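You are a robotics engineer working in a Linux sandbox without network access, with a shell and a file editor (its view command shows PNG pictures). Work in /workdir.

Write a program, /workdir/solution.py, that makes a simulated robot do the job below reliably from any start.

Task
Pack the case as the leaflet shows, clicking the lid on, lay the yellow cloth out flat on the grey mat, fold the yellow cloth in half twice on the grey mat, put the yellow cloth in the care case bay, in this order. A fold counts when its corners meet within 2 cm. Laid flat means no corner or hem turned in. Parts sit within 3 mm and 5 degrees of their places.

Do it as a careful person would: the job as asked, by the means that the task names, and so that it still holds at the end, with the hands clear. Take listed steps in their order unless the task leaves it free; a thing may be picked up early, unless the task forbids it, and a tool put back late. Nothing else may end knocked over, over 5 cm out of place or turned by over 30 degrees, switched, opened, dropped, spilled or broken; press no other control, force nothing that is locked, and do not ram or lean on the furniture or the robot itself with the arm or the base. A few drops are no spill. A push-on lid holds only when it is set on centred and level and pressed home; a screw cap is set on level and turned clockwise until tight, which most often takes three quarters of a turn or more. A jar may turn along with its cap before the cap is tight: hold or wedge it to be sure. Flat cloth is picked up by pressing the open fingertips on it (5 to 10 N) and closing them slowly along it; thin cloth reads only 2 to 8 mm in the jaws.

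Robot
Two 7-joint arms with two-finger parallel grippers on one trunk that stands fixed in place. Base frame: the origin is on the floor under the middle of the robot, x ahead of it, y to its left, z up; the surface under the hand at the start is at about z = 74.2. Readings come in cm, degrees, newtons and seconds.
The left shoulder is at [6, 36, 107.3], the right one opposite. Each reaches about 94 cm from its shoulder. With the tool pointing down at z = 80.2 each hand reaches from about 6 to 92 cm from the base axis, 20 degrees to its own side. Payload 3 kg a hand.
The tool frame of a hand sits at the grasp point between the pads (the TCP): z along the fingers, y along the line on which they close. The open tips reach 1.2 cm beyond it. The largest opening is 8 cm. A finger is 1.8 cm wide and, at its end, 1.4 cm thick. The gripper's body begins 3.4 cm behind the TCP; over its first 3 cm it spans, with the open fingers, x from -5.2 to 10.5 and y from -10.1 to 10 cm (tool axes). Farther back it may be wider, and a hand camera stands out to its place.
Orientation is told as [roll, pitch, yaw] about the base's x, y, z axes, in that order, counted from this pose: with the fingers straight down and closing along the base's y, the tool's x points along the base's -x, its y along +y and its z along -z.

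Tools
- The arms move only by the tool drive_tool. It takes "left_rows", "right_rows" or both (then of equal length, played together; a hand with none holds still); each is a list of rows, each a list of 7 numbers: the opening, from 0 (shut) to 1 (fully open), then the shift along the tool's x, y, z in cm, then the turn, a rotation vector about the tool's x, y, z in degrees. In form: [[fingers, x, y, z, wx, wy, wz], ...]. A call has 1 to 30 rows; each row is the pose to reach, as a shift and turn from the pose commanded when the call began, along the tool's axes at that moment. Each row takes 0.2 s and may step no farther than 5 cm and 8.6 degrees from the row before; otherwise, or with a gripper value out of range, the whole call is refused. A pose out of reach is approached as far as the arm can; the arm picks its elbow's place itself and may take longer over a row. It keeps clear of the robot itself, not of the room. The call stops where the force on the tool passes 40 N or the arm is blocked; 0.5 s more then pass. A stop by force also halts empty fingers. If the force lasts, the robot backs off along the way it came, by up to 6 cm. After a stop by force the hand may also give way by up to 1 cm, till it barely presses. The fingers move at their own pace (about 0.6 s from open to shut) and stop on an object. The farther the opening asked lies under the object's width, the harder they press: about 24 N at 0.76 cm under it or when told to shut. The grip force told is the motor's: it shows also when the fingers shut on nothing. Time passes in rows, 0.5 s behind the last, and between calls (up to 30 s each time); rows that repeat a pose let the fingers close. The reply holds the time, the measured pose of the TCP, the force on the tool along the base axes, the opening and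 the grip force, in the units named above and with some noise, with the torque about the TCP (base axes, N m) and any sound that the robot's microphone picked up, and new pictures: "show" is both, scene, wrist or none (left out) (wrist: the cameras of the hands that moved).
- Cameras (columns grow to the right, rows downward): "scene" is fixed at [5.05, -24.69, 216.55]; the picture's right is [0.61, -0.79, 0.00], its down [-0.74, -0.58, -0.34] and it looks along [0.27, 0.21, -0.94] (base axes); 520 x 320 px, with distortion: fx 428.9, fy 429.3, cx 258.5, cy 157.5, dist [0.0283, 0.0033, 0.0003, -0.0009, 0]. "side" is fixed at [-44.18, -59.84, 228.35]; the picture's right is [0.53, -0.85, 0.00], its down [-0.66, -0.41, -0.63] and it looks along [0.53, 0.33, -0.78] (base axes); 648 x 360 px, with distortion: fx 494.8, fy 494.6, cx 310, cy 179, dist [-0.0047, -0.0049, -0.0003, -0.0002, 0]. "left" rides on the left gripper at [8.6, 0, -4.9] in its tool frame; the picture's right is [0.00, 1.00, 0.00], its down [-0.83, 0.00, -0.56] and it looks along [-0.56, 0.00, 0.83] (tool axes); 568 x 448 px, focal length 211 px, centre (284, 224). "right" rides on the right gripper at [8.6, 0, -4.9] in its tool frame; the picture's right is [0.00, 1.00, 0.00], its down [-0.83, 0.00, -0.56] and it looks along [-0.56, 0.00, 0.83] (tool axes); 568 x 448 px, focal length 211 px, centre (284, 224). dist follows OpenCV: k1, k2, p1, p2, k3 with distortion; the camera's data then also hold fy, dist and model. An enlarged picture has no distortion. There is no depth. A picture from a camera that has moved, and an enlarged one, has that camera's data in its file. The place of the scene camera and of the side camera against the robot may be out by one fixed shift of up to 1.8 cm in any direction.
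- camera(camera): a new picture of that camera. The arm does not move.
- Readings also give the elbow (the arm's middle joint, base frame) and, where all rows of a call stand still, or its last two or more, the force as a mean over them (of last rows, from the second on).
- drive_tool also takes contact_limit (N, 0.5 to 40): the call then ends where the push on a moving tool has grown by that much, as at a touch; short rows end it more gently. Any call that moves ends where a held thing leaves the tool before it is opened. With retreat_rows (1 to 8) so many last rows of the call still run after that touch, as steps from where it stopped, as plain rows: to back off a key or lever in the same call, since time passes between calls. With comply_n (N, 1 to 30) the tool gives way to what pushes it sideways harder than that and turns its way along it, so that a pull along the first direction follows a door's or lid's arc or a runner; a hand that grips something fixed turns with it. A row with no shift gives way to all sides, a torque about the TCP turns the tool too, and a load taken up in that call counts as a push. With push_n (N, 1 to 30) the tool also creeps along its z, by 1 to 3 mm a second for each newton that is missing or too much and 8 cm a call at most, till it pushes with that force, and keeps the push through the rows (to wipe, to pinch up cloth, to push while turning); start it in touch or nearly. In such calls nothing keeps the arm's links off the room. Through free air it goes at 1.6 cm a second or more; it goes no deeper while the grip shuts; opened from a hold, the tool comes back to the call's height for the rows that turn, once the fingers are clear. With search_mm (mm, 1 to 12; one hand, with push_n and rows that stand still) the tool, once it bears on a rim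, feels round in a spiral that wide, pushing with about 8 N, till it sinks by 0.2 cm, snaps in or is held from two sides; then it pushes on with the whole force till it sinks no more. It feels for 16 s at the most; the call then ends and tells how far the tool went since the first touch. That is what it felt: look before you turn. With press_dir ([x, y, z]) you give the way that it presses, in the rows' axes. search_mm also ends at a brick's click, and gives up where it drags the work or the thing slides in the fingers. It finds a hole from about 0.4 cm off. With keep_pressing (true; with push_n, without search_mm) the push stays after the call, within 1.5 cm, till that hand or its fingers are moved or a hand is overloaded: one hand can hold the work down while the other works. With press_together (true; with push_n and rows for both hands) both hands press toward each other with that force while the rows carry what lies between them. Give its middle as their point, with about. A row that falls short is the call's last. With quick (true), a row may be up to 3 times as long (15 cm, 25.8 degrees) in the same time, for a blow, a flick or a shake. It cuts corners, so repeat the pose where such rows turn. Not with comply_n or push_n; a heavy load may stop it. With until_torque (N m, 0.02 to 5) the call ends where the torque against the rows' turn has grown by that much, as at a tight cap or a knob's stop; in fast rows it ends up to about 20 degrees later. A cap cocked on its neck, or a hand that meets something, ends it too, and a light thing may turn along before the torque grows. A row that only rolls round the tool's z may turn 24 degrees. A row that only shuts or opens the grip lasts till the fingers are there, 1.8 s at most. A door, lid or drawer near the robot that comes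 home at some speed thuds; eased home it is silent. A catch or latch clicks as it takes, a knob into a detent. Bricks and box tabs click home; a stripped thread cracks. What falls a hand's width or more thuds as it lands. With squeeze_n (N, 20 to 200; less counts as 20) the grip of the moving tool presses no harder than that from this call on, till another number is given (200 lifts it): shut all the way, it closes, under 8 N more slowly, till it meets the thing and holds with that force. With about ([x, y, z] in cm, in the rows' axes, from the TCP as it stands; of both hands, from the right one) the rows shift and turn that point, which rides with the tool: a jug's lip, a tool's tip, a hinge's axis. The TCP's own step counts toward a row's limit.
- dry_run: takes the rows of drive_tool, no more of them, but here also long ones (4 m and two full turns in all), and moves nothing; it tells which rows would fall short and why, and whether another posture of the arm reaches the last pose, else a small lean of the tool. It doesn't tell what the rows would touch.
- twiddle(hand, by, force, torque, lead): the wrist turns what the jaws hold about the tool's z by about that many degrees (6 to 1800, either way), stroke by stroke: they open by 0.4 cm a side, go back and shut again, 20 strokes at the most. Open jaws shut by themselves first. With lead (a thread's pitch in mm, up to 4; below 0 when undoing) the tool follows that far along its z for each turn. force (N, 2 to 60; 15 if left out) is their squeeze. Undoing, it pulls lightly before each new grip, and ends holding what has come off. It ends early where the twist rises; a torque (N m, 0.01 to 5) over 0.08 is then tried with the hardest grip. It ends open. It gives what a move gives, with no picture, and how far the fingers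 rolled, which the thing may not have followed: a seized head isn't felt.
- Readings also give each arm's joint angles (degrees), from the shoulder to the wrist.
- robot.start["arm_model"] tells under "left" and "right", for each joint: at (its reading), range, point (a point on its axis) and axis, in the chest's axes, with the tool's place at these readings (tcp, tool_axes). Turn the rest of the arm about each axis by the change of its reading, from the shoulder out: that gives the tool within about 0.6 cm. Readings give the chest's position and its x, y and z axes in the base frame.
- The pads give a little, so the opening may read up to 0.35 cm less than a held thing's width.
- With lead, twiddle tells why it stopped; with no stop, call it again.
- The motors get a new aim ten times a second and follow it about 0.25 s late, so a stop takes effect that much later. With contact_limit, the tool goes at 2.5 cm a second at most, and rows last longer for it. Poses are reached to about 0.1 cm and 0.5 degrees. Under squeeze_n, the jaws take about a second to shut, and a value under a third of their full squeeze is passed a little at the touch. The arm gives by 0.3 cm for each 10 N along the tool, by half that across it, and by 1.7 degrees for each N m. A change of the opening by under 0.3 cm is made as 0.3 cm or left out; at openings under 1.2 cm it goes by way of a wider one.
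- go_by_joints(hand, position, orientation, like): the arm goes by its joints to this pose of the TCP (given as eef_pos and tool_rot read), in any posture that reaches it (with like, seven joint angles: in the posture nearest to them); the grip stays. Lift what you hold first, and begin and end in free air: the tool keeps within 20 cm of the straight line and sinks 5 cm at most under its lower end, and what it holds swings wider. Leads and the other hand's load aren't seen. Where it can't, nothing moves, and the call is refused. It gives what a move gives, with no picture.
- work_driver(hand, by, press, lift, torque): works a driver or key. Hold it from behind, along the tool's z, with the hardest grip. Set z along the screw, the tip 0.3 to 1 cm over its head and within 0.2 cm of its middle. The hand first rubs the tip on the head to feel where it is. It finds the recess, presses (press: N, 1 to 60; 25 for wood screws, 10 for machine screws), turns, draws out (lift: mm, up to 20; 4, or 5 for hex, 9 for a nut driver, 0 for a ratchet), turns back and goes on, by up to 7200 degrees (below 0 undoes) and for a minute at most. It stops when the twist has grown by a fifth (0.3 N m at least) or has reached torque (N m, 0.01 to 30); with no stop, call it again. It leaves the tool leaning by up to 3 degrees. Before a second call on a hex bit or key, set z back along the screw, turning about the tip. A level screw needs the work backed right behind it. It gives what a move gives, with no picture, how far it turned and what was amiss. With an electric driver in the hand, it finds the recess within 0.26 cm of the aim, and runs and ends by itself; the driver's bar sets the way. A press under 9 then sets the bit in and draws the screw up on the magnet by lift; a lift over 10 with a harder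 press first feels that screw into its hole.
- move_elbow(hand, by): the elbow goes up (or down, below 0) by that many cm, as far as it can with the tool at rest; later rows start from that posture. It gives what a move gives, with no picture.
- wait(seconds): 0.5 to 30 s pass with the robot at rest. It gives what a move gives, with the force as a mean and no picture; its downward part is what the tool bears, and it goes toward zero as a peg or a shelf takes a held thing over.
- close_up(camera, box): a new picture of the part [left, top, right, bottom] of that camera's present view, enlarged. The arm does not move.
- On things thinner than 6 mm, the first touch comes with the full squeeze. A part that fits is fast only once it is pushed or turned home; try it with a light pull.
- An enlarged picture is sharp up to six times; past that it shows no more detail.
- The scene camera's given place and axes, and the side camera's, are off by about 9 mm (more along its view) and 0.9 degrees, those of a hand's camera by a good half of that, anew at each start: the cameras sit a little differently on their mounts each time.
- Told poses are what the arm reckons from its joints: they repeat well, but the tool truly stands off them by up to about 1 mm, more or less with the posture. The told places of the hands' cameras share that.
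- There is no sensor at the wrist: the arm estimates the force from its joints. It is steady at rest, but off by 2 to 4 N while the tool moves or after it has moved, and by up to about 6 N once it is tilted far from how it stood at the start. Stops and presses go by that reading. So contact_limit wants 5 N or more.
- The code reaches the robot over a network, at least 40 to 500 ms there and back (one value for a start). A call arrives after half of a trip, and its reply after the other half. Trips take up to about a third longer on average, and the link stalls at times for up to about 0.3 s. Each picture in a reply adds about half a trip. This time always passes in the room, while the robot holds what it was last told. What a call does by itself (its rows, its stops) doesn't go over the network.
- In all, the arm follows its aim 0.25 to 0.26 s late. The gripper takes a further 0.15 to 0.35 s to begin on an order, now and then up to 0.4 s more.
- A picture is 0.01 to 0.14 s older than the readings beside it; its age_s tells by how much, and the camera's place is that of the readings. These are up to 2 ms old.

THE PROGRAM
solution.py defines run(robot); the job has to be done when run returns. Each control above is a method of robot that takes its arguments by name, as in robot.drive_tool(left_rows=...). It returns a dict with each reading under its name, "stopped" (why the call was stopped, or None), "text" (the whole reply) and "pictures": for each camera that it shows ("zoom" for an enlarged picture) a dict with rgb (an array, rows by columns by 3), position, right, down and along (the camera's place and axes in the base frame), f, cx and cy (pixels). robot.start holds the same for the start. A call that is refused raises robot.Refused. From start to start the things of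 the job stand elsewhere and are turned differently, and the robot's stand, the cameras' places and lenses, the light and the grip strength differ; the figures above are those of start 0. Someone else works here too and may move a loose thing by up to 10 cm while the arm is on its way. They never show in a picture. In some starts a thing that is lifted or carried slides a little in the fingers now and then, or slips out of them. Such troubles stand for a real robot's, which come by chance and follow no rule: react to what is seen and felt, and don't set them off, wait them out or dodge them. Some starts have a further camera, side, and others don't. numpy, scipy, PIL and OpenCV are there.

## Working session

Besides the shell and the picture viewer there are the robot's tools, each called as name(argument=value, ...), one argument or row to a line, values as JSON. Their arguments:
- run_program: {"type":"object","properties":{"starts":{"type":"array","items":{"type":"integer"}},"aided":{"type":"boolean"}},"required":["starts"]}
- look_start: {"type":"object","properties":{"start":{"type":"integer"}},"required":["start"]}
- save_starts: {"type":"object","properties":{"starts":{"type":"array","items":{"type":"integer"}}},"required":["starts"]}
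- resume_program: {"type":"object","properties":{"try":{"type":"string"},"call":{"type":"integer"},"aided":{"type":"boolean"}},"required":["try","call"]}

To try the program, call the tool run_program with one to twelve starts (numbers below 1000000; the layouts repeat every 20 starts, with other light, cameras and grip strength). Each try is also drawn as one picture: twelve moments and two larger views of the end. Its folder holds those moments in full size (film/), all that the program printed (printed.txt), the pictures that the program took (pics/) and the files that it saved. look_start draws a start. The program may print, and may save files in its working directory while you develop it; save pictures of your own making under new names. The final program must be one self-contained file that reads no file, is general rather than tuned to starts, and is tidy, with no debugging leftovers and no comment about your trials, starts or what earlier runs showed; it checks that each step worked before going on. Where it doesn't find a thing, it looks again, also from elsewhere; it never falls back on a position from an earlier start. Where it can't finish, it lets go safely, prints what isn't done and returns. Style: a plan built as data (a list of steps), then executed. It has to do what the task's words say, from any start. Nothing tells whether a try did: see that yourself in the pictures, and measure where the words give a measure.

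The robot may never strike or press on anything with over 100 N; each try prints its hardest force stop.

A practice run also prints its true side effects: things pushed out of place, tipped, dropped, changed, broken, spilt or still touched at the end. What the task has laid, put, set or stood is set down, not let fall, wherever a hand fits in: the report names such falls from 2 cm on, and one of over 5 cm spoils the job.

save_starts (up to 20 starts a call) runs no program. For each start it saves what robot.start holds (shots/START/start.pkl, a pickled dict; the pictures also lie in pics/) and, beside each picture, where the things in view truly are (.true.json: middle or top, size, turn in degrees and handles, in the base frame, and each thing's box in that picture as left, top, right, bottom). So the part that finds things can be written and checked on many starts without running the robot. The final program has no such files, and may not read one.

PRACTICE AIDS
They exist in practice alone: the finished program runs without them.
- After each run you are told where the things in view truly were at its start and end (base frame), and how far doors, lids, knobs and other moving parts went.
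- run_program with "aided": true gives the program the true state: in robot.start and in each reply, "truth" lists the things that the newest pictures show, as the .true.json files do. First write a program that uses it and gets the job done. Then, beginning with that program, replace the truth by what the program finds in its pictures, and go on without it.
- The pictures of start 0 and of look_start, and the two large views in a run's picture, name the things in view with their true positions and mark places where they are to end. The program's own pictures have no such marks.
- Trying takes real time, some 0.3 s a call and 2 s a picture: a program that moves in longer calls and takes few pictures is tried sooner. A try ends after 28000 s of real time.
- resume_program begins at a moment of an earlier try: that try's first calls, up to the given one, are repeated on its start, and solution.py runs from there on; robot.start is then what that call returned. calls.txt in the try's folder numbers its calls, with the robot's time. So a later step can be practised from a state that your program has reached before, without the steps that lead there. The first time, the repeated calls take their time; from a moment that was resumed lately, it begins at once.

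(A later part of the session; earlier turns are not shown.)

```bash
cd /workdir; cat src/s70_spread.py
```

```text
# ---------------------------------------------------------------- the job: laying the cloth out flat

INSET = 2.4  # how far from its tip a corner is pinched
# Ways to pinch a corner: (inset, opening, turn of the jaws from closing along the diagonal).
PINCHES = ((INSET, GATHER, 0.0), (3.4, 4.6, -90.0), (3.0, 4.4, -45.0))


class Spreader:
    """Opens the cloth up and lays it out on the mat.

    Cloth that is drawn over the table trails its farthest corner, flat and alone. That gives one corner;
    held there and near the opposite one, it trails a neighbouring one. Held by two neighbours, it is laid out and smoothed.
    """

    def __init__(self, draper):
        self.draper, self.bench, self.rig = draper, draper.bench, draper.rig
        self.chance = np.random.default_rng(0)
        self.setbacks = 0
        self.twist = {}  # hand -> its yaw less the bearing in which the held corner points

    @property
    def middle(self):
        """Where the middle of the flat cloth belongs: on the mat, a little away from the case."""
        return self.bench.mat.world(0.0, 1.2)

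    @property
    def open_ground(self):
        """A place beside the case and before the leaflet that both hands reach well."""
        x, y = self.bench.mat.origin
        return np.array([np.clip(50, x - 10, x + 4), np.clip(-2, y + 10, y + 20)])

    # judging

    def lies_flat(self, outline):
        """Whether the outline is a square on the mat, with whole corners and straight hems."""
        corners = outline.corners()
        pairs = list(zip(corners, corners[1:] + corners[:1]))
        sides = [np.linalg.norm(a.xy - b.xy) for a, b in pairs]
        bends = [outline.bend(a, b) for a, b in pairs]
        out = np.abs(self.bench.mat.local([corner.xy for corner in corners])).max()
        note("flat?", outline.area, np.array(sides), np.array([c.flaw for c in corners]), np.array(bends), out)
        return (outline.whole and outline.area > 0.975 * CLOTH_SIDE ** 2 and min(sides) > CLOTH_SIDE - 1.2
                and max(corner.flaw for corner in corners) < 1 and max(bends) < 0.9 and out < MAT_SIDE / 2 - 0.3)

    @staticmethod
    def hems(outline):
        """For the near hem (-1) and the far one (1): its flaw, and its corner for each hand."""
        near_right, far_right, far_left, near_left = outline.corners()
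        flaws, corners = {}, {}
        for way, right, left in ((-1, near_right, near_left), (1, far_right, far_left)):
            across = left.xy - right.xy
            flaws[way] = max(right.flaw, left.flaw, (CLOTH_SIDE - np.linalg.norm(across)) / 2.5, abs(bearing(across) - 90) / 30)
            corners[way] = {"left": left, "right": right}
        return flaws, corners

    # steps

    def pinches(self, hand, tip, outward):
        """The ways in which the hand can pinch a tip that points along the bearing `outward`: (pose, opening)."""
        ways = []
        for inset, opening, swing in PINCHES:
            xy = tip - inset * heading(outward)
            yaws = self.rig.wrist_yaw(hand, xy, outward + SIDE[hand] * (swing + np.array([-90, 90])))
            ways += [(self.draper.touching(hand, xy, yaw), opening) for yaw in yaws if self.draper.can_touch(hand, xy, yaw)][:1]
        return ways

    def take(self, hand, tip, outward):
        """Pinches the cloth by a tip. Flat cloth may slide under a finger, so the jaws are turned for another go."""
        for touch, opening in self.pinches(hand, tip, outward):
            self.twist[hand] = touch[3] - outward
            note("   take", hand, wrap(self.twist[hand]), true_corner(tip))
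            if self.draper.pinch({hand: touch}, opening):
                return True
        return False

    def take_likeliest_corner(self, outline):
        """Pinches the tip of the heap that looks most like a corner, with the left hand if that reaches it."""
        tips = [(min(tip.flaw, 3.0), tip.xy, bearing(-tip.inward)) for tip in outline.tips()] + [(4.0, outline.centre, 0.0)]
        choices = [(flaw + self.chance.uniform(0, self.setbacks) + 10 * (hand == "right"), hand, xy, outward)
                   for flaw, xy, outward in tips for hand in HANDS if self.pinches(hand, xy, outward)]
        if not choices:
            raise Trouble("the cloth lies out of reach")
        return self.take(*min(choices, key=lambda choice: choice[0])[1:])

    def yaw_for(self, hand, xy, outward):
        """The yaw at which the held corner points along the bearing `outward`, or else against it."""
        yaw = self.rig.wrist_yaw(hand, xy, outward + self.twist[hand])
        return yaw if abs(yaw - self.rig.easy_yaw(hand, xy)) < 130 else self.rig.wrist_yaw(hand, xy, yaw, 180)

    def trail_out(self, hand):
        """Hangs the cloth from one hand and lays it along the open ground, toward the left."""
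        draper = self.draper
        end = self.open_ground + [0, 24 if hand == "left" else 20]
        yaw = self.yaw_for(hand, end, 90.0) if hand == "left" else 60.0
        self.bench.give_room(hand, end)
        start = self.rig.pose(hand)
        draper.last_seen = start[:2]
        if not draper.carry({hand: draper.aloft(hand, start[:2], max(start[2] - self.bench.mat_top, 30), start[3])}):
            return False
        draper.last_seen = self.open_ground + [0, 10]
        return (draper.drape(lambda short, height: {hand: draper.aloft(hand, end - [0, short], height, yaw)}, 40, 5, 4.0)
                and draper.carry({hand: draper.aloft(hand, end - [0, 2.5], 3.0, yaw)}))

    @staticmethod
    def trailing_corner(outline, way):
        """The point that reaches farthest along the bearing `way`, and the bearing in which it points."""
        tip = outline.tip(int(np.argmax(outline.points @ heading(way))))
        note("trailing", tip.xy, tip.angle, tip.crooked, true_corner(tip.xy))
        return tip.xy, way + np.clip(wrap(bearing(-tip.inward) - way), -50, 50)

    def look_behind(self, expected, yaw):
        """The outline of the trailing end, as the free right hand sees it; None if there is no cloth."""
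        try:
            return self.draper.outline_from("right", expected, 27, 17, yaw)
        except Trouble:
            return None

    def take_across(self):
        """With the cloth in one hand: gets a corner into the left hand, and a hem near the opposite corner into the right."""
        draper, rig = self.draper, self.rig
        for _ in range(4):
            hand, = self.bench.holding
            if not self.trail_out(hand):
                return False
            outline = self.look_behind(self.open_ground - [0, 11], 30) if hand == "left" else None
            if outline:
                corner, outward = self.trailing_corner(outline, -90)
                note("   length", np.linalg.norm(corner - rig.pose("left")[:2]))
                if np.linalg.norm(corner - rig.pose("left")[:2]) > 28.7:
                    hems = [outline.edge(outline.stretch(outline.nearest(corner), way, way)[0], 2.5) for way in (-6.5, 6.5)]
                    hem, inward = max(hems, key=lambda side: side[1][1])
                    outward += wrap(bearing(-inward) - outward) / 2
                    return self.take("right", hem + 1.6 * inward + INSET * heading(outward), outward)
            draper.release()
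            if not self.take("left", *self.trailing_corner(draper.survey(), -90)):
                return False
        return False

    def take_neighbour(self):
        """Lays the cloth down toward the robot, and moves the right hand's hold to the corner that then trails."""
        draper, rig = self.draper, self.rig
        span = np.linalg.norm((rig.pose("left") - rig.pose("right"))[:2]) + 0.5
        end = np.array([max(self.bench.mat.origin[0] - 16, 33), self.open_ground[1]])
        if not self.lay(end, -1, span, 25.0, 3.0, 0.0):
            return False
        draper.release(["right"])
        if not draper.carry({"left": draper.aloft("left", rig.pose("left")[:2] + [1.0, -1.0], 2.5, rig.pose("left")[3])}):
            return False
        outline = self.look_behind(end + [19, -3], 45)
        if not outline:
            return False
        corner, outward = self.trailing_corner(outline, 0)
        note("   apart", np.linalg.norm(corner - rig.pose("left")[:2]))
        return np.linalg.norm(corner - rig.pose("left")[:2]) > 21 and self.take("right", corner, outward)

    def lay(self, end, way, span, length, drag, toe):
        """Hangs the cloth between both hands and lays it down along x, the hands ending on either side of `end`.

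        `toe` is how far the held corners point ahead rather than sideways.
        """
        draper, rig = self.draper, self.rig
        ends = {hand: end + [0, SIDE[hand] * span / 2] for hand in HANDS}
        yaws = {hand: self.yaw_for(hand, ends[hand], SIDE[hand] * (90 - toe * way)) for hand in HANDS}

        def station(short, height):
            return {hand: draper.aloft(hand, ends[hand] - [way * short, 0], height, yaws[hand]) for hand in HANDS}

        draper.last_seen = end - [way * length / 2, 0]
        middle, across = (rig.pose("left") + rig.pose("right"))[:2] / 2, unit((rig.pose("left") - rig.pose("right"))[:2])
        lifted = {hand: draper.aloft(hand, middle + SIDE[hand] * span / 2 * across, 18, rig.pose(hand)[3]) for hand in HANDS}
        return draper.carry(lifted) and draper.drape(station, length, drag)

    def lay_out(self, way, span):
        """Lays the cloth, held by two neighbouring corners, out on the mat."""
        return self.lay(self.middle + [13.0 if way > 0 else -13.5, 0], way, span, CLOTH_SIDE - 2.0, 4.5, 45.0)

    def open_up(self, outline):
        """From any heap to the cloth lying roughly open on the mat. False if a step fails."""
        return (self.take_likeliest_corner(outline) and self.take_across() and self.take_neighbour()
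                and self.bench.holding == set(HANDS) and self.lay_out(1, 23.0))

    def lay_again(self, way, corners):
        """Takes the cloth by the corners of one hem and lays it out once more."""
        across = bearing(corners["left"].xy - corners["right"].xy) - 90
        if not all(self.take(hand, tip.xy, across + bearing([way, SIDE[hand]])) for hand, tip in corners.items()):
            return False
        return self.lay_out(way, max(np.linalg.norm((self.rig.pose("left") - self.rig.pose("right"))[:2]) - 0.5, 22.0))

    def smooth(self, way, corners, beyond):
        """Draws the corners of one hem apart, and to `beyond` past their places. The opposite hem unrolls behind."""
        inset = 1.9
        ends = {hand: self.middle + (CLOTH_SIDE / 2 - inset) * np.array([way, SIDE[hand]]) + [way * beyond, 0.3 * SIDE[hand]]
                for hand in HANDS}
        starts = {hand: tip.xy - inset * np.array([way, SIDE[hand]]) for hand, tip in corners.items()}
        for hand in HANDS:
            ends[hand][0] = way * max(way * ends[hand][0], way * starts[hand][0] + 1.0)
        pitch = {hand: max((self.rig.lean(hand, xy[hand], 0.0) for xy in (starts, ends)), key=abs) for hand in HANDS}
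        self.draper.slide({hand: self.draper.touching(hand, starts[hand], 0.0, pitch[hand]) for hand in HANDS}, ends)
        self.draper.last_seen = self.middle

    def uncurl(self, outline):
        """Sweeps corners that stand up or lie turned in outward, and bends them back. False if there is none."""
        draper, rig = self.draper, self.rig
        note("curl", np.array([np.linalg.norm(outline.apex(c) - c.xy) for c in outline.corners()]))
        curled = [corner for corner in outline.corners() if 0.85 < np.linalg.norm(outline.apex(corner) - corner.xy) < 3.0]
        for corner in curled:
            apex = outline.apex(corner)
            outward = unit(apex - outline.centre)
            hand = "left" if outward[1] > 0 else "right"
            yaws = rig.wrist_yaw(hand, apex, bearing(outward) + np.array([-90, 90]))
            yaws = [yaw for yaw in yaws if draper.can_touch(hand, apex - 2.3 * outward, yaw)]
            if not yaws:
                continue
            yaw = min(yaws, key=lambda yaw: abs(yaw - rig.easy_yaw(hand, apex)))
            pitch = rig.lean(hand, apex - 2.3 * outward, yaw)
            start, end = (draper.touching(hand, apex - inset * outward, yaw, pitch) + [0, 0, 0.4, 0, 0, 0] for inset in (7.0, 2.3))
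            rig.opening[hand] = 3.4
            self.bench.give_room(hand, start)
            if self.bench.fly(hand, raised(start, self.bench.table + 5)):
                rig.go(hand, start, end, step=0.8, rest=1)
                rig.play({hand: [rig.pose(hand)] * 5}, push_n=4)
                rig.close_along([hand], [*np.linspace(3.4, 1.3, 5), 0.7, 0.7, 0.7], push_n=7)
                cloth_note("   bent")
                rig.close_along([hand], [*np.linspace(1.3, 3.6, 5), 3.6, 3.6], push_n=7)
                draper.rise([hand], 6.0, step=2.5)
            cloth_note("   uncurled")
        return bool(curled)

    def put_down(self):
        """After a step that failed: lays down what is still held, and lets go."""
        self.setbacks += 1
        if len(self.bench.holding) == 1 and self.rig.pose(*self.bench.holding)[2] > self.bench.table + 6:
            self.trail_out(*self.bench.holding)
        self.draper.release()

    def spread(self):
        """Lays the cloth out flat on the mat, and gives its outline."""
        draper = self.draper
        way, smoothed, ironed, laid_again = 1, 0, False, 0
        for _ in range(40):
            outline = draper.survey()
            cloth_note("spread")
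            if self.lies_flat(outline) and smoothed > 1:
                if ironed or not self.iron(outline):
                    return outline
                ironed = True
                continue
            flaws, corners = self.hems(outline)
            best = min(flaws, key=flaws.get)
            share = outline.area / CLOTH_SIDE ** 2
            placed = np.abs(outline.centre - self.middle).max() < 8 and abs(outline.box().yaw) < 20
            note("   hem", flaws[-1], flaws[1], share, smoothed, laid_again)
            if placed and share > 0.82 + 0.03 * smoothed and smoothed < 5:
                way = -way if smoothed else best if flaws[best] < 1.5 else way
                self.smooth(way, corners[way], 3.0 if flaws[-way] > 1 or not smoothed else 0.0)
                smoothed += 1
                continue
            smoothed, ironed = 0, False
            if flaws[best] < (3.0 if share > 0.8 else 1.2) and share > 0.6 and laid_again < 2:
                way, laid_again = best, laid_again + 1
                done = self.lay_again(way, corners[way])
            else:
                way, laid_again = 1, 0
                done = self.open_up(outline)
            if not done:
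                note("step failed")
                self.put_down()
            draper.release()
        raise Trouble("the cloth could not be laid out flat")
```

```bash
cd /workdir; cat src/s80_fold.py dev/lay.py dev/full.py dev/c7.py
```

```text
# ---------------------------------------------------------------- the job: folding and stowing the cloth

SPLAY = {"left": 28.0, "right": 15.0}  # the second fold has the hands so close together that they must lean outward
COVER = {"left": 0.05, "right": -0.2}  # how far the heels of their fingertips then stand within the strip's edges
TUNE = dict(shift=0.3, depth=2.5, letgo=3.0)


class Folder:
    """Folds the cloth by lifting it along its middle line and laying it down with both halves trailing."""

    def __init__(self, draper):
        self.draper, self.bench, self.rig = draper, draper.bench, draper.rig

    def measures(self, size, less, more):
        """The cloth's outline if it is a full rectangle of about this size along x and y; otherwise None."""
        outline = self.draper.survey(max(size) / 2 + 6)
        excess = outline.size() - size
        dims(outline, "measure")
        note("   excess", excess, outline.area / np.prod(outline.size()))
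        if outline.whole and -less < excess.min() and excess.max() < more and outline.area > 0.88 * np.prod(outline.size()):
            return outline
        return None

    def fold_line(self, end, way, yaws, splay):
        """Gives `station(short, height)`: the hands' poses with the line between them that far short of `end`."""
        apart = (self.rig.pose("left") - self.rig.pose("right"))[:2]
        offset = left_of(way) * np.sign(apart @ left_of(way)) * np.linalg.norm(apart) / 2
        self.draper.last_seen = end - way * CLOTH_SIDE / 4
        return lambda short, height: {
            hand: self.draper.aloft(hand, end - short * way + SIDE[hand] * offset, height, yaws[hand], splay[hand]) for hand in HANDS}

    def fold_once(self, outline):
        """Folds the flat cloth to a strip that runs along x, open to the left. Gives its outline, or None."""
        draper = self.draper
        near_right, far_right, far_left, near_left = (corner.xy for corner in outline.corners())
        touches = {}
        for hand, ends in (("left", near_right + near_left), ("right", far_right + far_left)):
            edge, inward = outline.edge(ends / 2)
            touches[hand] = draper.touching(hand, edge + 1.3 * inward, wrap(bearing(inward), 180))
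        if not draper.pinch(touches):
            draper.unpinch()
            return None
        level = dict.fromkeys(HANDS, 0.0)
        station = self.fold_line(self.bench.mat.world(0.0, -2.5), heading(-90), level, level)
        if not (draper.carry(station(CLOTH_SIDE / 3, 10.0)) and draper.drape(station, CLOTH_SIDE / 2)):
            return None
        cloth_note("   laid")
        draper.release()
        self.rig.move({hand: [self.rig.pose(hand) + [0, 14 * SIDE[hand], 6, 0, 0, 0]] for hand in HANDS})
        return self.measures([CLOTH_SIDE, CLOTH_SIDE / 2], 0.8, 1.5)

    def edge_from_close(self, hand, xy, inward):
        """The exact place of the strip's edge next to xy, and the picture that shows it."""
        z = self.bench.mat_top + 0.15
        picture = self.bench.view(hand, at(xy, z), 13, bearing(inward), 10, 6, straight_down=True)
        show_top(picture, xy, 'edge', 5)
        return Outline(picture, xy, z, 8).edge(xy)[0], picture

    def bare_lower_hem(self, hem, inward, enough):
        """Fingertips drag only the layer that they touch, so the upper hem is slid a little off the lower one."""
        draper = self.draper
        spring, bared, shift = 0.3, 0.0, 0.0
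        for attempt in range(4):
            before, (hem, picture) = hem, self.edge_from_close("left", hem, inward)
            seen = bared_width(picture, hem, inward, self.bench.mat_top + 0.15)
            bared = max(bared + shift - spring - (hem - before) @ inward, 0.0) if seen is None else seen
            if not attempt and seen is None:
                bared = 0.0
            cloth_note("   bared %.2f %.2f" % (shift, bared))
            if bared > enough or attempt == 3:
                break
            shift, start = enough + 0.2 - bared + spring + 0.25 * (not bared), hem + (2.6 + bared) * inward
            draper.slide({"left": draper.touching("left", start, bearing(inward))}, {"left": start + shift * inward}, GATHER)
        return hem

    def pinch_strip(self, outline):
        """Pinches both layers at either end of the strip's short middle line."""
        draper = self.draper
        near_right, far_right, far_left, near_left = (corner.xy for corner in outline.corners())
        lead = TUNE["shift"] * unit(near_left - far_left)  # the far half comes to lie lowest, and takes the longer way round the fold
        hem, inward = outline.edge((near_left + far_left) / 2 + lead)
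        back, across = outline.edge((near_right + far_right) / 2 + lead)
        for enough in (0.58, 0.95, 1.3):
            hem = self.bare_lower_hem(hem, inward, enough)
            back, _ = self.edge_from_close("right", back, across)
            touches = {}
            for hand, edge, way in (("left", hem, inward), ("right", back, across)):
                slant = np.radians(SPLAY[hand])
                heel = 0.9 * np.cos(slant) - TIP * np.sin(slant)
                touches[hand] = draper.touching(hand, edge + (COVER[hand] + heel) * way, bearing(way), -SPLAY[hand])
            if draper.pinch(touches) and self.rig.width("left") > 0.27:
                return True
            draper.unpinch()
        return False

    def fold_again(self, outline):
        """Folds the strip to a packet that is open toward the robot and to the left. Gives its outline, or None."""
        draper, rig = self.draper, self.rig
        if not self.pinch_strip(outline):
            return None
        x, y = self.bench.mat.origin
        station = self.fold_line(np.array([min(x + 13, 65), y + 3]), heading(0), {"left": -90, "right": 90}, SPLAY)
        draper.rise(HANDS, 4.0, step=2.0, rest=1)
        if not draper.carry(station(14.0, 10.0), station(17.2, 18.2), step=2.5):
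            return None
        cloth_note("   hung")
        angles = np.radians(np.arange(0, 91, 15))
        arc = [station(14.2 * (1 - np.sin(a)) + 3 - 6 * a / np.pi, 2.4 + 11.8 * np.cos(a)) for a in angles]
        rig.move({hand: [places[hand] for places in arc] for hand in HANDS}, step=2.0, smooth=True, rest=2)
        if not draper.holds():
            return None
        cloth_note("   laid")
        draper.release()
        return self.measures([CLOTH_SIDE / 2] * 2, 1.2, 2.0)

    @staticmethod
    def free_corner(outline):
        """Where the packet's two open sides meet, and the way out along its diagonal."""
        box = outline.box()
        near = box.local(outline.points[np.linalg.norm(outline.points - outline.corners()[3].xy, axis=1) < 6.0])
        return box.world(near[:, 0].min(), near[:, 1].max()), heading(box.yaw + 135)

    def square_up(self, outline, depth):
        """Takes the packet's four free corners between the open fingers, just over the ground, and nudges them flush."""
        draper, rig, opening = self.draper, self.rig, 4.0
        corner, outward = self.free_corner(outline)
        contact = corner - (opening / 2 - 0.9) * outward
        yaw = rig.wrist_yaw("right", contact, bearing(outward))
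        ahead = contact - depth * outward
        pitch = max((np.clip(rig.lean("right", xy, yaw), -30, 35) for xy in (contact + outward, ahead)), key=abs)
        start, end = (draper.touching("right", xy, yaw, pitch) + [0, 0, 0.15, 0, 0, 0] for xy in (contact + 0.8 * outward, ahead))
        rig.opening["right"] = opening
        self.bench.fly("right", raised(start, self.bench.table + 6))
        rig.go("right", start, step=0.5, rest=1, contact_limit=8)
        rig.go("right", end, step=0.5, rest=1)
        rig.go("right", start + 0.3 * (end - start), step=1.0, rest=1)
        draper.rise(["right"], 6.0, step=2.0)
        cloth_note("   squared")

    def stow(self, outline):
        """Takes the packet by its four free corners and lays it into the bay, the same way up."""
        draper, bench, rig = self.draper, self.bench, self.rig
        corner, outward = self.free_corner(outline)
        depth = TUNE["depth"]
        if not draper.pinch({"right": draper.touching("right", corner - depth * outward, bearing(outward))}, 2 * depth + 2.4, True):
            return False
        way, length = heading(bench.case.yaw + 135), 18.5
        start, end = rig.pose("right"), bench.case.world(-9.0, 5.2)

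        def arc(place, way, angle, tow):
            short = length * (1 - np.sin(np.radians(angle))) + tow * (1 - angle / 84)
            return draper.aloft("right", place - short * way, length * np.cos(np.radians(angle)) + 0.1, bearing(way) % 360)

        draper.last_seen = bench.mat.origin
        up = [arc(start[:2], outward, angle, -2.0) for angle in (75, 60, 45, 30, 15)]
        down = [arc(end, way, angle, 0.0) for angle in (10, 20, 32, 45, 60, 72, 84)]
        rig.go("right", *up, raised(up[-1], bench.table + length + 8), step=3.0, smooth=True)
        if not (draper.holds() and draper.carry({"right": raised(down[0], bench.table + length + 8)}, step=2.5)):
            return False
        draper.last_seen = bench.case.world(BAY_MIDDLE, 0.0)
        cloth_note("   aloft")
        rig.go("right", *down, step=1.5, smooth=True, rest=1)
        cloth_note("   laid")
        rig.close_along(["right"], np.linspace(0.8, TUNE["letgo"], 5))
        draper.release(opening=TUNE["letgo"])
        return True
TRY='066_start9'
class Lay:
    def __init__(s,robot):
        s.bench=bench=restore(robot); s.dr=Draper(bench); s.f=Folder(s.dr); s.rig=bench.rig
        x,y=bench.mat.origin; s.end=np.array([min(x+13,65),y+3])
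        s.st0=s.f.fold_line(s.end,heading(0),{'left':-90,'right':90},SPLAY)
    def st(s,short,h,roll=0.): return {k:tilted(p,(0,1),roll) for k,p in s.st0(short,h).items()}
    def path(s,P,step=2.,tag=None):
        Q=[s.st(*p) for p in P]; r=s.rig.move({h:[q[h] for q in Q] for h in HANDS},step=step,smooth=True,rest=2)
        if tag: s.log(tag)
        return r
    def log(s,tag):
        C=cloth_truth()-[0,0,74.2]; d=C-C[0]
        note('%-22s'%tag,'c0',C[0].round(1),'dx',d[1:,0].round(1),'dy',d[1:,1].round(1),'z',C[1:,2].round(1),'max %.1f xy %.1f'%tuple(max(np.linalg.norm((a-b)[:n]) for a in C for b in C) for n in (3,2)),[s.rig.width(h) for h in HANDS])
    def arc(s,tow,low=2.4,roll=0.,L=14.2,A=(0,15,30,45,60,75,90)):
        return [(L*(1-np.sin(np.radians(a)))+tow*(1-a/90),low+(L-low)*np.cos(np.radians(a)),roll*a/90) for a in A]
    def up(s,short=17.2):
        s.path([(6,11),(short,18.2)],3.)
    def packet(s,topple=2.1):
        s.end[0]-=2; s.st0=s.f.fold_line(s.end,heading(0),{'left':-90,'right':90},SPLAY)
        s.path([(17.2,18.2)]); s.path(s.arc(3),tag='arc3')
        s.rig.close_along(HANDS,[0.9]*3); s.path([(-topple,2.4)],1.,tag='topple')
        s.dr.release(); s.dr.last_seen=s.end-[7,0]; o=s.dr.survey(14)
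        s.f.square_up(o,2.4); s.log('squared'); return s.dr.survey(14)
    def edge_pinch(s,o,a=3.0,gap=0.5,share=0.5,roll=3.):
        dr,rig=s.dr,s.rig
        nr,fr,fl,nl=(c.xy for c in o.corners()); edge,inward=o.edge(fl+(fr-fl)*share)
        op=a+gap; yaw=rig.wrist_yaw('right',edge,bearing(inward)-90)
        t=tilted(dr.touching('right',edge+(a-op/2)*inward,yaw),left_of(inward),-roll)
        dr.press({'right':t},op); hand_snap('right','pressed')
        O=[*np.linspace(op,1.3,6),1.3,1.3]; ax=attitude(*rig.pose('right')[3:])
        rig.state=rig.robot.drive_tool(right_rows=[[o/8,*(at(inward*(op-o)/2,0.)@ax).tolist(),0,0,0] for o in map(float,O)],push_n=5)
        hand_snap('right','gathered'); rig.opening['right']=0.
        rig.go('right',rig.pose('right')+np.r_[.45*inward,.12,0,0,0],rest=4); dr.rise(['right'],.8,step=1.,rest=2); s.bench.holding={'right'}
        s.log('pinched'); hand_snap('right','pinched'); return -inward
    def to_bay(s,out,tow=2.5,topple=2.,low=2.4):
        dr,rig,bench=s.dr,s.rig,s.bench; p=rig.pose('right'); way=heading(bench.case.yaw+90); yaw=p[3]+wrap(bearing(way)-bearing(out))
        end=bench.case.world(-2.6,6.0)
        rig.go('right',*[dr.aloft('right',p[:2]-sh*out,h,p[3]) for sh,h in ((1,5),(4,10),(10,15),(12,21))],step=2.5,smooth=True,rest=1); s.log('lifted'); snap('lifted',rig.pose('right')[:3]-[0,0,8],14)
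        P=[dr.aloft('right',end-sh*way,h+.4,yaw) for sh,h,_ in s.arc(tow,low,L=13.5)]
        rig.go('right',raised(P[0],bench.table+21),step=2.5,smooth=True,rest=2); s.log('over bay')
        rig.go('right',*P,step=2.,smooth=True,rest=2); s.log('laid'); hand_snap('right','laid')
        rig.close_along(['right'],[0.9]*3); rig.go('right',P[-1]+np.r_[topple*way,0,0,0,0],step=1.,rest=1); s.log('toppled')
        rig.opening['right']=2.; dr.release(opening=2.); s.log('released'); dr.last_seen=end-7*way
        o=dr.survey(14); dims(o,'STOWED'); l=bench.case.local(o.points); note(l.min(0),l.max(0)); return o
    def tow(s,out,topple=2.,low=2.4,high=5.6):
        dr,rig,bench=s.dr,s.rig,s.bench; p=rig.pose('right'); h0=bearing(out); h2=bench.case.yaw-90; h1=h2-60
        def bend(xy,a,b,r):
            H=np.linspace(a,b,int(abs(b-a)/10)+2); c=xy+np.sign(b-a)*r*heading(a+90)
            return [(c-np.sign(b-a)*r*heading(h+90),h) for h in H]
        A=bend(p[:2],h0,h1,4.); B=bend(np.zeros(2),h1,h2,6.)
        xm=-3.75; run=(xm-bench.case.local(A[-1][0]+B[-1][0])[0])/(heading(h1)@heading(bench.case.yaw))
        B=[(xy+A[-1][0]+run*heading(h1),h) for xy,h in B]; y0=bench.case.local(B[-1][0])[1]; note('entry',y0)
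        C=[(bench.case.world(xm,y),h2) for y in np.arange(y0-1.5,-4.6,-1.5)]
        def st(xy,h):
            y=bench.case.local(xy)[1]; return dr.aloft('right',xy,np.interp(y,[-4.5,2,14,20],[low+.4,high,high,low]),p[3]+h-h0)
        rig.go('right',*[st(*q) for q in A],step=1.5,smooth=True,rest=1); s.log('turned'); snap('turned',rig.pose('right')[:3],16)
        rig.go('right',*[st(*q) for q in B],step=1.5,smooth=True,rest=1); s.log('at wall'); hand_snap('right','at wall')
        n=len(C)*2//3
        rig.go('right',*[st(*q) for q in C[:n]],step=1.5,smooth=True,rest=1); s.log('on wall'); hand_snap('right','on wall')
        rig.go('right',*[st(*q) for q in C[n:]],step=1.5,smooth=True,rest=1); s.log('laid'); way=heading(h2)
        rig.close_along(['right'],[0.9]*3); rig.go('right',rig.pose('right')+np.r_[topple*way,0,0,0,0],step=1.,rest=1); s.log('toppled')
        dr.release(opening=2.); s.log('released'); dr.last_seen=bench.case.world(xm,0.)
        o=dr.survey(14); dims(o,'STOWED'); l=bench.case.local(o.points); note(l.min(0),l.max(0)); return o
def run(robot):
    bench=Bench(robot); pk=Packer(bench); dr=Draper(bench); sp=Spreader(dr); f=Folder(dr); rig=bench.rig
    k=int(abs(robot.start['left_eef_pos'][0])*100)%2; TUNE['nudge']=(0.,1.2)[k]; note('variant',k)
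    survey=dr.survey
    def capped(*a):
        if rig.state['clock']>T0+CAP: raise Trouble('time cap')
        return survey(*a)
    dr.survey=capped; CAP=520
    try:
        bench.get_bearings(); bench.locate_case(); pk.survey()
        for part in PARTS: pk.pack(part)
        pickle.dump({'table':bench.table,'mat':bench.mat.__dict__,'case':bench.case.__dict__,'mount':bench.rig.mount,'grey':bench.rig.grey},open('bench.pkl','wb'))
        T0=rig.state['clock']; note('PACKED')
        o=sp.spread(); dims(o,'FLAT'); CAP=900
        if not f.fold_once(o): raise Trouble('fold 1')
        o=dr.survey(20); dims(o,'STRIP')
        if not f.fold_again(o): raise Trouble('fold 2')
        o=dr.survey(14); dims(o,'PACKET')
        f.square_up(o,2.8); o=dr.survey(14); dims(o,'SQUARED')
        if not f.stow(o): raise Trouble('stow')
        o=dr.survey(14); dims(o,'STOWED')
    except Trouble as e:
        note('TROUBLE',e); print('TROUBLE',e)
def run(robot):
    L=Lay(robot); dr,f,rig,bench=L.dr,L.f,L.rig,L.bench
    o=L.packet(); out=L.edge_pinch(o); L.tow(out)
```

```bash
cd /workdir; cat dev/chead.py dev/devhead.py dev/mk.sh; cat dev/lg.sh dev/sp.sh
```

```text
import glob
def restore(robot):
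    """dev: a Bench as it was after packing, for resumed runs"""
    bench=Bench(robot); rig=bench.rig
    t=robot.camera(camera='scene')['truth']; T={x['name']:x for x in t}
    key=np.array(T['yellow cloth']['centre'][:2]); m=np.array((T['grey mat'].get('top') or T['grey mat']['centre'])[:2])
    best=None
    for f in glob.glob('/workdir/runs/0*/bench.pkl'):
        d=pickle.load(open(f,'rb')); run=f.split('/')[-2]
        if TRY and run!=TRY: continue
        e=np.linalg.norm(d['mat']['origin']-m)
        if best is None or e<best[0]: best=(e,d,run)
    d=best[1]; bench.table=d['table']; bench.mat=Frame(**d['mat']); bench.case=Frame(**d['case']); rig.mount=d['mount']; rig.grey=d['grey']
    bench.packed=list(PARTS); bench.feet={p:bench.seat(p) for p in PARTS}
    for h in HANDS: rig.opening[h]=0. if rig.state[h+'_grasp_force']>5 else rig.width(h)
    bench.holding={h for h in HANDS if rig.opening[h]==0 and rig.width(h)>.08}
    note('restored',best[2],bench.mat); return bench
def cloth_truth(tag=None):
    t=truth('yellow cloth') or _SEEN.get('yellow cloth')
    if not t: return np.full((4,3),np.nan)
    if tag: note(tag,np.array(t['own_corners']).tolist(),'open',t['lies_open'],'top',t['top_z'])
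    return np.array(t['own_corners'])
_SHOTS=[]
def _flush():
    n=len(_SHOTS); cols=4; S=320; M=np.zeros((-(-n//cols)*S,cols*S,3),np.uint8)
    for k,(im,tag) in enumerate(_SHOTS):
        im=cv2.resize(im,(S,S),interpolation=cv2.INTER_AREA); cv2.putText(im,'%d %s'%(k,tag),(3,14),0,0.5,(0,255,255),1); M[k//cols*S:k//cols*S+S,k%cols*S:k%cols*S+S]=im
    cv2.imwrite('shots.png',M[:,:,::-1])
def show_top(picture,centre,tag,half=21,z=74.3,marks=()):
    g=Grid(centre,half,320/2/half); im=np.ascontiguousarray(np.clip(np.nan_to_num(g.view(picture,z)),0,255).astype(np.uint8)[::-1,::-1])
    def px(xy): return tuple(int(round(v)) for v in (g.size-1-g.cells(xy))[::-1])
    for k,c in enumerate(cloth_truth()):
        if np.isfinite(c).all():
            u=px(picture.on_plane(picture.pixels(c),z)); cv2.circle(im,u,3,(255,0,0),1); cv2.putText(im,str(k),(u[0]+4,u[1]),0,0.4,(255,0,0),1)
    for m in marks: cv2.drawMarker(im,px(m),(0,0,255),cv2.MARKER_CROSS,8,1)
    _SHOTS.append((im,tag)); _flush()
def snap(tag,target=None,r=20,cam='scene'):
    """dev: enlarged view of a fixed camera"""
    rig=_RIG[0]; robot=rig.robot
    if cam not in _CAM: _CAM[cam]=robot.camera(camera=cam)['pictures'][cam]
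    p=_CAM[cam]; target=np.array(target if target is not None else (truth('yellow cloth') or _SEEN['yellow cloth'])['centre'],float)
    d=target-np.array(p['position']); z=d@p['along']; u=np.array([p['cx']+p['f']*(d@p['right'])/z,p['cy']+p['f']*(d@p['down'])/z]); k=r*p['f']/z
    H,W=p['rgb'].shape[:2]; u=np.clip(u,k,np.array([W,H])-k)
    o=robot.close_up(camera=cam,box=[int(u[0]-k),int(u[1]-k),int(u[0]+k),int(u[1]+k)])
    _SHOTS.append((np.ascontiguousarray(o['pictures']['zoom']['rgb']),tag)); _flush()
_CAM={}
def hand_snap(hand,tag,target=None,r=None):
    rig=_RIG[0]
    if target is None: im=rig.robot.camera(camera=hand)['pictures'][hand]['rgb']; im=im[:,60:-60]
    else:
        im=np.clip(np.nan_to_num(_look(rig,hand,target,r).rgb),0,255).astype(np.uint8); w=(im.shape[1]-im.shape[0])//2; im=im[:,w:im.shape[1]-w] if w>0 else im
    _SHOTS.append((np.ascontiguousarray(im),tag)); _flush()
TRY=None
Picture.hide_=Picture.hide
def raw_snap(hand,*a,**k):
    Picture.hide=lambda *a:None
    try: _hs(hand,*a,**k)
    finally: Picture.hide=Picture.hide_
_hs=hand_snap; hand_snap=raw_snap
def variant():
    import os
    f='/workdir/dev/variant'; k=int(open(f).read()) if os.path.exists(f) else 0
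    open(f,'w').write(str(k+1)); return k
def lean_place(dr,h,xy,z,yaw,tilt=None):
    p=dr.place(h,xy,z,yaw)
    return p if tilt is None else tilted(pose(xy,z,yaw),np.array(tilt,float))
def touch2(dr,P,extra=0.):
    rig=dr.rig; T=dr.bench.mat_top; top=T+12
    lift={h:TIP*np.cos(np.radians(np.hypot(*P[h][4:])))+.9*abs(np.sin(np.radians(np.hypot(*P[h][4:]))))*.6 for h in P}
    r=through(rig,{h:raised(rig.pose(h),max(top,rig.pose(h)[2])) for h in P},{h:raised(P[h],top) for h in P},{h:raised(P[h],T+lift[h]+2) for h in P},{h:raised(P[h],T+lift[h]+.45+extra) for h in P},step=4,rest=1)
    rig.play({h:[rig.pose(h)]*5 for h in P},push_n=4); return r,{h:(round(float(rig.pose(h)[2]-T-lift[h]),2),round(rig.force(h)[2])) for h in P}
def pinch2(dr,spots,opening=5.,push=8,rate=1.5,lift=1.0,tag='',shift=None):
    """spots: hand -> (xy, yaw[, tilt]); both at once"""
    bench,rig=dr.bench,dr.rig; T=bench.mat_top
    for h in spots: rig.opening[h]=opening
    P={h:lean_place(dr,h,m[0],T+TIP,*m[1:]) for h,m in spots.items()}
    r,z=touch2(dr,P)
    if tag:
        for h in P: hand_snap(h,h+' touch',rig.pose(h)[:3]-[0,0,1],4.5)
    O=[*np.linspace(opening,0,2+int(rate*opening)),0,0,0,0]
    for h in P: rig.opening[h]=0
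    def row(h,o):
        s=np.zeros(3) if not shift else at(shift[h],0.)@attitude(*rig.pose(h)[3:])*(1-o/opening)
        return [float(o)/8,*s.tolist(),0.,0.,0.]
    rig.state=rig.robot.drive_tool(**{h+'_rows':[row(h,o) for o in O] for h in P},push_n=push); w=[rig.width(h) for h in P]; st=rig.state['stopped']
    rig.play({h:[rig.pose(h)]*2 for h in P})
    rig.move({h:[raised(rig.pose(h),rig.pose(h)[2]+lift)] for h in P},step=1,rest=2)
    note('pinch2',tag,r,z,st,w,'->',[rig.width(h) for h in P]); return all(rig.width(h)>.09 for h in P)
def shifted(dr,base,d,z,keep=False):
    return {h:(np.r_[p[:2]+d,z,p[3:]] if keep else dr.place(h,p[:2]+d,z,p[3])) for h,p in base.items()}
def nudge(dr,h,xy,yaw,d,opening=5.,tilt=None,push=5,tag=''):
    rig=dr.rig; T=dr.bench.mat_top; rig.opening[h]=opening
    r,z=touch2(dr,{h:lean_place(dr,h,xy,T+TIP,yaw,tilt)})
    p=rig.pose(h); r=rig.go(h,np.r_[p[:2]+d,p[2:]],step=.5,rest=1,push_n=push)
    rig.go(h,raised(rig.pose(h),T+6),step=2.,rest=1); note('nudge',z,r); return gaps('nudged '+tag)
def cloth_note(tag):
    t=truth('yellow cloth') or _SEEN.get('yellow cloth')
    if not t: return
    C=np.array(t['own_corners']); g={'%d%d'%(j,i):round(float(np.linalg.norm(C[i]-C[j])),1) for i in range(4) for j in range(i) if np.linalg.norm(C[i]-C[j])<6}
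    note(tag,str((C-[0,0,74.2]).round(1).tolist()).replace(' ',''),t['lies_open'],round(t['top_z']-74.2,1),str(g).replace(' ','').replace("'",''))
def true_corner(xy):
    C=cloth_truth(); d=np.linalg.norm(C[:,:2]-xy,axis=1); return 'true %d %.1f'%(np.argmin(d),d.min()) if np.isfinite(d).all() else ''
def shown(picture,outline):
    ext=np.abs(outline.points-outline.centre).max()
    show_top(picture,outline.centre,'%d'%_RIG[0].state['clock'],11 if ext<10 else 21 if ext<19 else 26,marks=[t.xy for t in outline.tips()])
def dims(outline,tag):
    c=outline.corners(); P=list(zip(c,c[1:]+c[:1]))
    note(tag,'size',outline.size(),'area',outline.area,'sides',np.array([np.linalg.norm(a.xy-b.xy) for a,b in P]),'flaw',np.array([t.flaw for t in c]),'bend',np.array([outline.bend(a,b) for a,b in P]),np.array([t.xy for t in c]).round(1).tolist()); cloth_note(tag)
import pickle, time
_T0=time.time(); _LOG=open('log.txt','w'); _RIG=[]
np.set_printoptions(precision=2,suppress=True,linewidth=200)
def note(*a):
    t=_RIG[0].state['clock'] if _RIG else 0
    print('%6.1f %4d'%(t,time.time()-_T0),*[round(float(x),2) if isinstance(x,(float,np.floating)) else (repr(x) if isinstance(x,str) and '\n' in x else x) for x in a],file=_LOG,flush=True)
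_look=Rig.look; _N=[0]
def _keep(self,hand,*a,**k):
    p=_look(self,hand,*a,**k); _N[0]+=1
    q=Picture.__new__(Picture); q.__dict__.update(p.__dict__); d=dict(q.__dict__); d['rgb']=d['rgb'].astype(np.float16)
    d.update(hand=hand,pose=self.pose(hand),width=self.width(hand),clock=self.state['clock'],truth=self.state.get('truth'))
    pickle.dump(d,open('look%03d.pkl'%_N[0],'wb')); note('   look',_N[0],hand)
    return p
Rig.look=_keep
_init=Rig.__init__
def _i(self,robot):
    if 'arm_model' not in robot.start: robot.start['arm_model']={h:{'point':[0,np.array([6,36*SIDE[h],0])]} for h in HANDS}
    _init(self,robot); _RIG[:]=[self]
Rig.__init__=_i
def truth(name):
    for t in _RIG[0].state.get('truth') or []:
        if t['name']==name: return t
_SEEN={}
def where(name):
    t=truth(name) or _SEEN.get(name)
    if not t: return np.full(3,np.nan)
    return np.array(t.get('centre') or t.get('top'),float)
def inhand(hand,part):
    r=_RIG[0]; p=r.pose(hand); tool=attitude(*p[3:]); t=truth(part.name)
    if not t: return None
    return 'true',(where(part.name)-p[:3])@tool-[0,0,part.grip-part.height/2],{k:v for k,v in t.items() if k in('tilt',)}
_play=Rig.play
def _p(self,tracks,**o):
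    r=_play(self,tracks,**o)
    for t in self.state.get('truth') or []: _SEEN[t['name']]=t
    for l in self.state['text'].split('\n'):
        if l.startswith('heard'): note('   ',l,[k for k in self.state if 'hear' in k or 'sound' in k])
    if r and ('changed by as much' not in r or max(np.linalg.norm(self.force(h)) for h in HANDS)>30): note('    STOP',r[:110],self.state.get(r))
    return r
Rig.play=_p

_ca=Rig.close_along
def _c(self,*a,**k):
    _ca(self,*a,**k)
    if self.state['stopped']: note('    STOP close',self.state['stopped'][:110])
Rig.close_along=_c
#!/bin/bash
# development build: sources + logging + an experiment's run()
cd /workdir; cat src/s[0-8]*.py dev/devhead.py dev/chead.py $1 > solution.py; python3 -m py_compile solution.py; date
#!/bin/bash
# compact log view: lg.sh run [grep-pattern] 
grep -v "look " /workdir/runs/$1/log.txt | grep -E "${2:-.}" | sed "s/array//g; s/'true', //; s/  */ /g; s/stopped in row//; s/; the comm[a-z ,']*//; s/Frame(origin=//; s/np.float64//g" | awk '{$2=""; print}' | cut -c1-${3:-150}
#!/bin/bash
# compact view of the spreading
for d in /workdir/runs/$1_start${2:-*}; do echo "== $(basename $d)"; sed -n '/PACKED/,/FLAT/p' $d/log.txt | grep -E 'length|apart|failed|hem|pinch \[|STOP|take|LOST|FLAT size|curl' | sed -E "s/array//g; s/  */ /g; s/np.float64//g; s/[][(),'{}]//g; s/left/L/g; s/right/R/g; s/pinch [LR] /=/; s/take ([LR]) (-?[0-9]+)\.[0-9]+ true/\1\2 c/; s/CLOTH LOST ([LR]).* ([0-9]+)\.[0-9]+$/lost\2/; s/lost7[56]//; s/STOP.*: the ([a-z]+).*/STOP\1/; s/FLAT.*/FLAT/; s/length/len/; s/step failed/FAIL/" | awk '{$1="";$2=""; printf "%s|",$0}' | sed 's/  */ /g; s/| |/|/g; s/| =/=/g; s/c /c/g'; echo; done
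```

```bash
cd /workdir; dev/sp.sh 069 | cut -c1-1100; cat src/s50_pack.py | sed -n '/def pack/,$p' | head -70
```

```text
== 069_start0
 hem 3.23 8.06 0.3 0 0| L-90 c2 0.3=0.0| L-180 c2 0.2=0.2| len 32.39| R90 c0 5.6=0.09| apart 26.54| R90 c0 10.4| STOPheld=0.36| hem 1.35 3.53 0.56 0 0| L0 c0 0.1=0.23| len 25.11| L-90 c2 0.4=0.18| len 31.4| R90 c0 4.1=0.22| apart 21.89| R90 c1 0.1=0.18| hem 4.1 3.35 0.75 0 0| L-90 c0 0.4=0.0| CLOTH LOST L 38.89 -11.19 76.1| L180 c0 0.8=0.22| len 32.41| R90 c2 5.5| STOPheld=0.47| apart 20.5| FAIL| hem 3.55 4.84 0.37 0 0| L90 c2 11.1=0.32| L-90 c1 3.9=0.25| len 23.1|
== 069_start11
 hem 4.09 7.76 0.26 0 0| L90 c3 0.2=0.23| len 29.12| R90 c1 5.7=0.21| apart 23.64| R90 c0 0.2=0.23| STOPheld| lost105| FAIL| hem 6.01 2.37 0.41 0 0| L-90 c3 3.1=0.21| len 24.01| L-90 c1 3.6=0.29| len 30.82| R90 c3 5.8=0.21| apart 21.18| R90 c0 0.2=0.0| R-180 c0 0.6=0.23| STOPheld| hem 9.36 9.91 0.29 0 0| L-90 c2 5.6=0.38| len 20.33| L-90 c1 0.3=0.27| len 26.36| L-90 c3 2.5=0.21| len 29.54| R90 c1 5.4| STOParm| STOParm| STOParm| STOParm| STOParm=0.0| lost85| R-180 c1 5.4| STOParm=0.17| apart 19.76| FAIL|
== 069_start12
 hem 4.93 3.08 0.3 0 0| L-90 c2 0.5=0.18| len 28.14| L-90 c0 2.2=0.21| len 28.66| L-90 c2 0.4=0.18| len 32.53| R90 c0 5.4=0.0| R-180 c0 5.5=0.44| apart 24.26| R90 c1 0.2=0.21| hem 2.13 2.44 0.96 0 0| hem 2.13 2.28 0.99 1 0| hem 0.92 1.31 1.0 2 0| curl 0.18 0.74 0.28 0.95| FLAT|
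== 069_start13
 hem 3.66 2.96 0.29 0 0| L90 c3 3.1=0.2| len 26.67| L-90 c1 2.7=0.28| len 30.28| R90 c3 6.6| STOPheld=0.23| apart 23.83| R90 c2 0.2=0.0| R-180 c2 1.5=0.2| hem 3.98 1.83 0.77 0 0| L-90 c3 0.4=0.2| len 31.02| R90 c1 5.3=0.2| apart 24.54| R90 c0 0.2=0.0| CLOTH LOST R 54.65 1.36 76.2| R-180 c0 0.2=0.17| hem 1.37 3.75 0.95 0 0| hem 1.21 2.42 0.98 1 0| hem 0.89 2.01 0.99 2 0| hem 0.9 1.54 0.99 3 0| hem 0.75 1.34 1.0 4 0| hem 1.16 1.08 1.0 5 0| L-90 c3 0.3=0.2| R90 c0 1.5=0.17|
== 069_start14
 hem 4.1 2.79 0.27 0 0| L-90 c2 0.3=0.0| L-180 c2 1.0=0.18| len 32.58| R90 c0 5.4=0.22| apart 21.84| R90 c1 0.5=0.22| hem 3.1 6.16 0.47 0 0| L-180 c1 0.2=0.18| len 31.68| R90 c1 3.7=0.22| apart 21.85| R90 c2 0.3=0.0| R-180 c2 0.7=0.22| hem 4.62 3.49 0.64 0 0| L-90 c1 0.1=0.18| len 34.5| R90 c3 5.6=0.22| apart 25.74| R90 c0 0.2=0.0| R-180 c0 0.1=0.18| hem 1.27 4.03 0.89 0 0| hem 0.58 3.16 0.92 1 0|
== 069_start15
 hem 4.87 4.13 0.21 0 0| L-90 c2 0.2=0.19| STOParm| STOParm| STOParm| len 32.96| R90 c1 5.7=0.23| apart 23.63| R90 c2 0.2=0.02| CLOTH LOST R 58.61 2.21 76.| R-180 c2 1.2=0.21| STOParm| STOParm| STOParm| STOParm| STOParm| STOParm| hem 3.79 2.29 0.84 0 0| hem 0.55 2.24 0.98 1 0| hem 0.25 1.01 1.0 2 0| curl 0.1 0.38 0.76 0.34| FLAT|
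== 069_start16
 hem 2.49 3.55 0.23 0 0| L-90 c2 0.3=0.0| L-180 c2 2.3=0.21| len 24.18| L-90 c1 6.1| STOPheld=0.22| len 29.41| R90 c2 5.6| STOPheld=0.13| apart 23.46| R90 c3 0.3=0.19| hem 3.33 4.01 0.78 0 0| L-90 c2 0.4=0.0| L-180 c2 0.5=0.18| len 31.14| R90 c0 5.5=0.19| apart 21.48| R90 c3 0.4=0.18| hem 5.71 2.09 0.66 0 0| L-90 c0 0.3=0.0| CLOTH LOST L 49.74 -12.83 75.9| L-180 c0 0.2=0.19| len 30.69| R90 c2 5.3| STOParm| STOParm| STOParm=0.0| lost91| R-180 c2 5.3=0.22| apart 21.34| R90 c3 0.4=0.21|
== 069_start17
 hem 3.61 7.55 0.31 0 0| L-90 c2 0.2=0.0| L-180 c2 0.5=0.19| len 31.47| R90 c0 5.6=0.26| apart 20.61| FAIL| hem 2.19 8.13 0.44 0 0| L-90 c1 0.3=0.19| len 32.67| R90 c3 5.8=0.22| apart 26.43| R90 c0 0.2=0.0| R-180 c0 0.1=0.22| hem 2.9 2.31 0.9 0 0| hem 2.72 3.21 0.93 1 0| hem 3.47 1.59 0.98 2 0| hem 3.19 0.91 0.99 3 0| hem 5.39 0.82 0.98 4 0| hem 5.12 0.71 0.99 5 0| L-90 c1 0.4=0.22| R90 c0 1.8=0.0| R-180 c0 1.9=0.22| hem 2.22 2.54 0.93 0 1| hem 2.42 2.69 0.96 1 1| hem 2.55 0.85 1.0 2 1| hem 2.39 0.88 0.99 3 1|
== 069_start18
 hem 3.12 3.04 0.3 0 0| L-90 c2 0.2=0.17| len 33.24| R90 c0 5.8=0.23| apart 23.86| R90 c3 0.4=0.21| hem 0.91 5.18 0.93 0 0| hem 0.35 2.54 0.99 1 0| hem 0.28 2.67 0.9 2 0| curl 0.12 0.8 0.42 0.34| FLAT|
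== 069_start19
 hem 2.12 4.69 0.18 0 0| L-90 c0 6.1=0.31| len 24.75| L-90 c2 0.3=0.0| L0 c2 0.2=0.18| len 16.11| L-90 c0 0.9=0.11| len 33.76| R90 c2 5.2=0.0| R-180 c2 5.2=0.22| apart 26.52| R90 c1 0.1=0.2| hem 0.71 2.67 0.86 0 0| hem 0.52 1.07 0.99 1 0| curl 0.3 0.73 0.33 0.48| FLAT|
== 069_start6
 hem 4.13 8.3 0.29 0 0| L-90 c2 0.5=0.18| len 33.41| R90 c0 5.6=0.44| apart 24.76| R90 c1 0.4=0.23| hem 2.95 4.93 0.46 0 0| L-90 c2 0.4=0.18| len 33.1| R90 c0 5.2=0.0| R-180 c0 4.9=0.18| apart 22.66| R90 c1 5.0=0.21| hem 7.05 3.52 0.59 0 0| L-90 c0 0.3=0.0| L-180 c0 0.1=0.21| len 30.99| R90 c2 5.4=0.31| apart 20.63| FAIL| hem 3.46 1.74 0.48 0 0| L-90 c2 0.3=0.08| len 42.94| R90 c2 5.6=0.23| apart 43.12| R90 c0 0.1=0.21|
== 069_start7
 hem 4.23 7.94 0.27 0 0| L-90 c2 0.2=0.0| L-180 c2 0.2=0.21| len 31.76| R90 c0 6.0=0.06| R-180 c0 5.8=0.21| apart 23.05| R90 c1 0.3=0.19| hem 6.71 4.98 0.66 0 0| L-90 c0 0.4=0.0| L-180 c0 0.7=0.22| len 33.16| R90 c2 5.4=0.0| R-180 c2 6.0=0.22| apart 22.84| R90 c3 0.2=0.21| hem 2.42 3.32 0.84 0 0| hem 0.74 2.72 0.87 1 0| hem 0.61 1.59 0.99 2 0| curl 0.44 0.8 0.15 0.52| FLAT|
    def pack(self, part):
        """Puts one part in its place and sees that it is there."""
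        bench = self.bench
        for _ in range(8):
            hold = self.fetch(part)
            if not self.line_up(hold):
                continue
            placed = self.click_on(hold) if part is LID else self.insert(hold)
            if placed and self.seated(part):
                bench.feet[part] = bench.seat(part)
                bench.packed.append(part)
                return
            if placed or part is LID:
                self.survey([part], bench.seat(part)[:2])
            elif self.set_down(hold):
                bench.locate_case()
        raise Trouble(f"the {part.name} did not go into its place")
```

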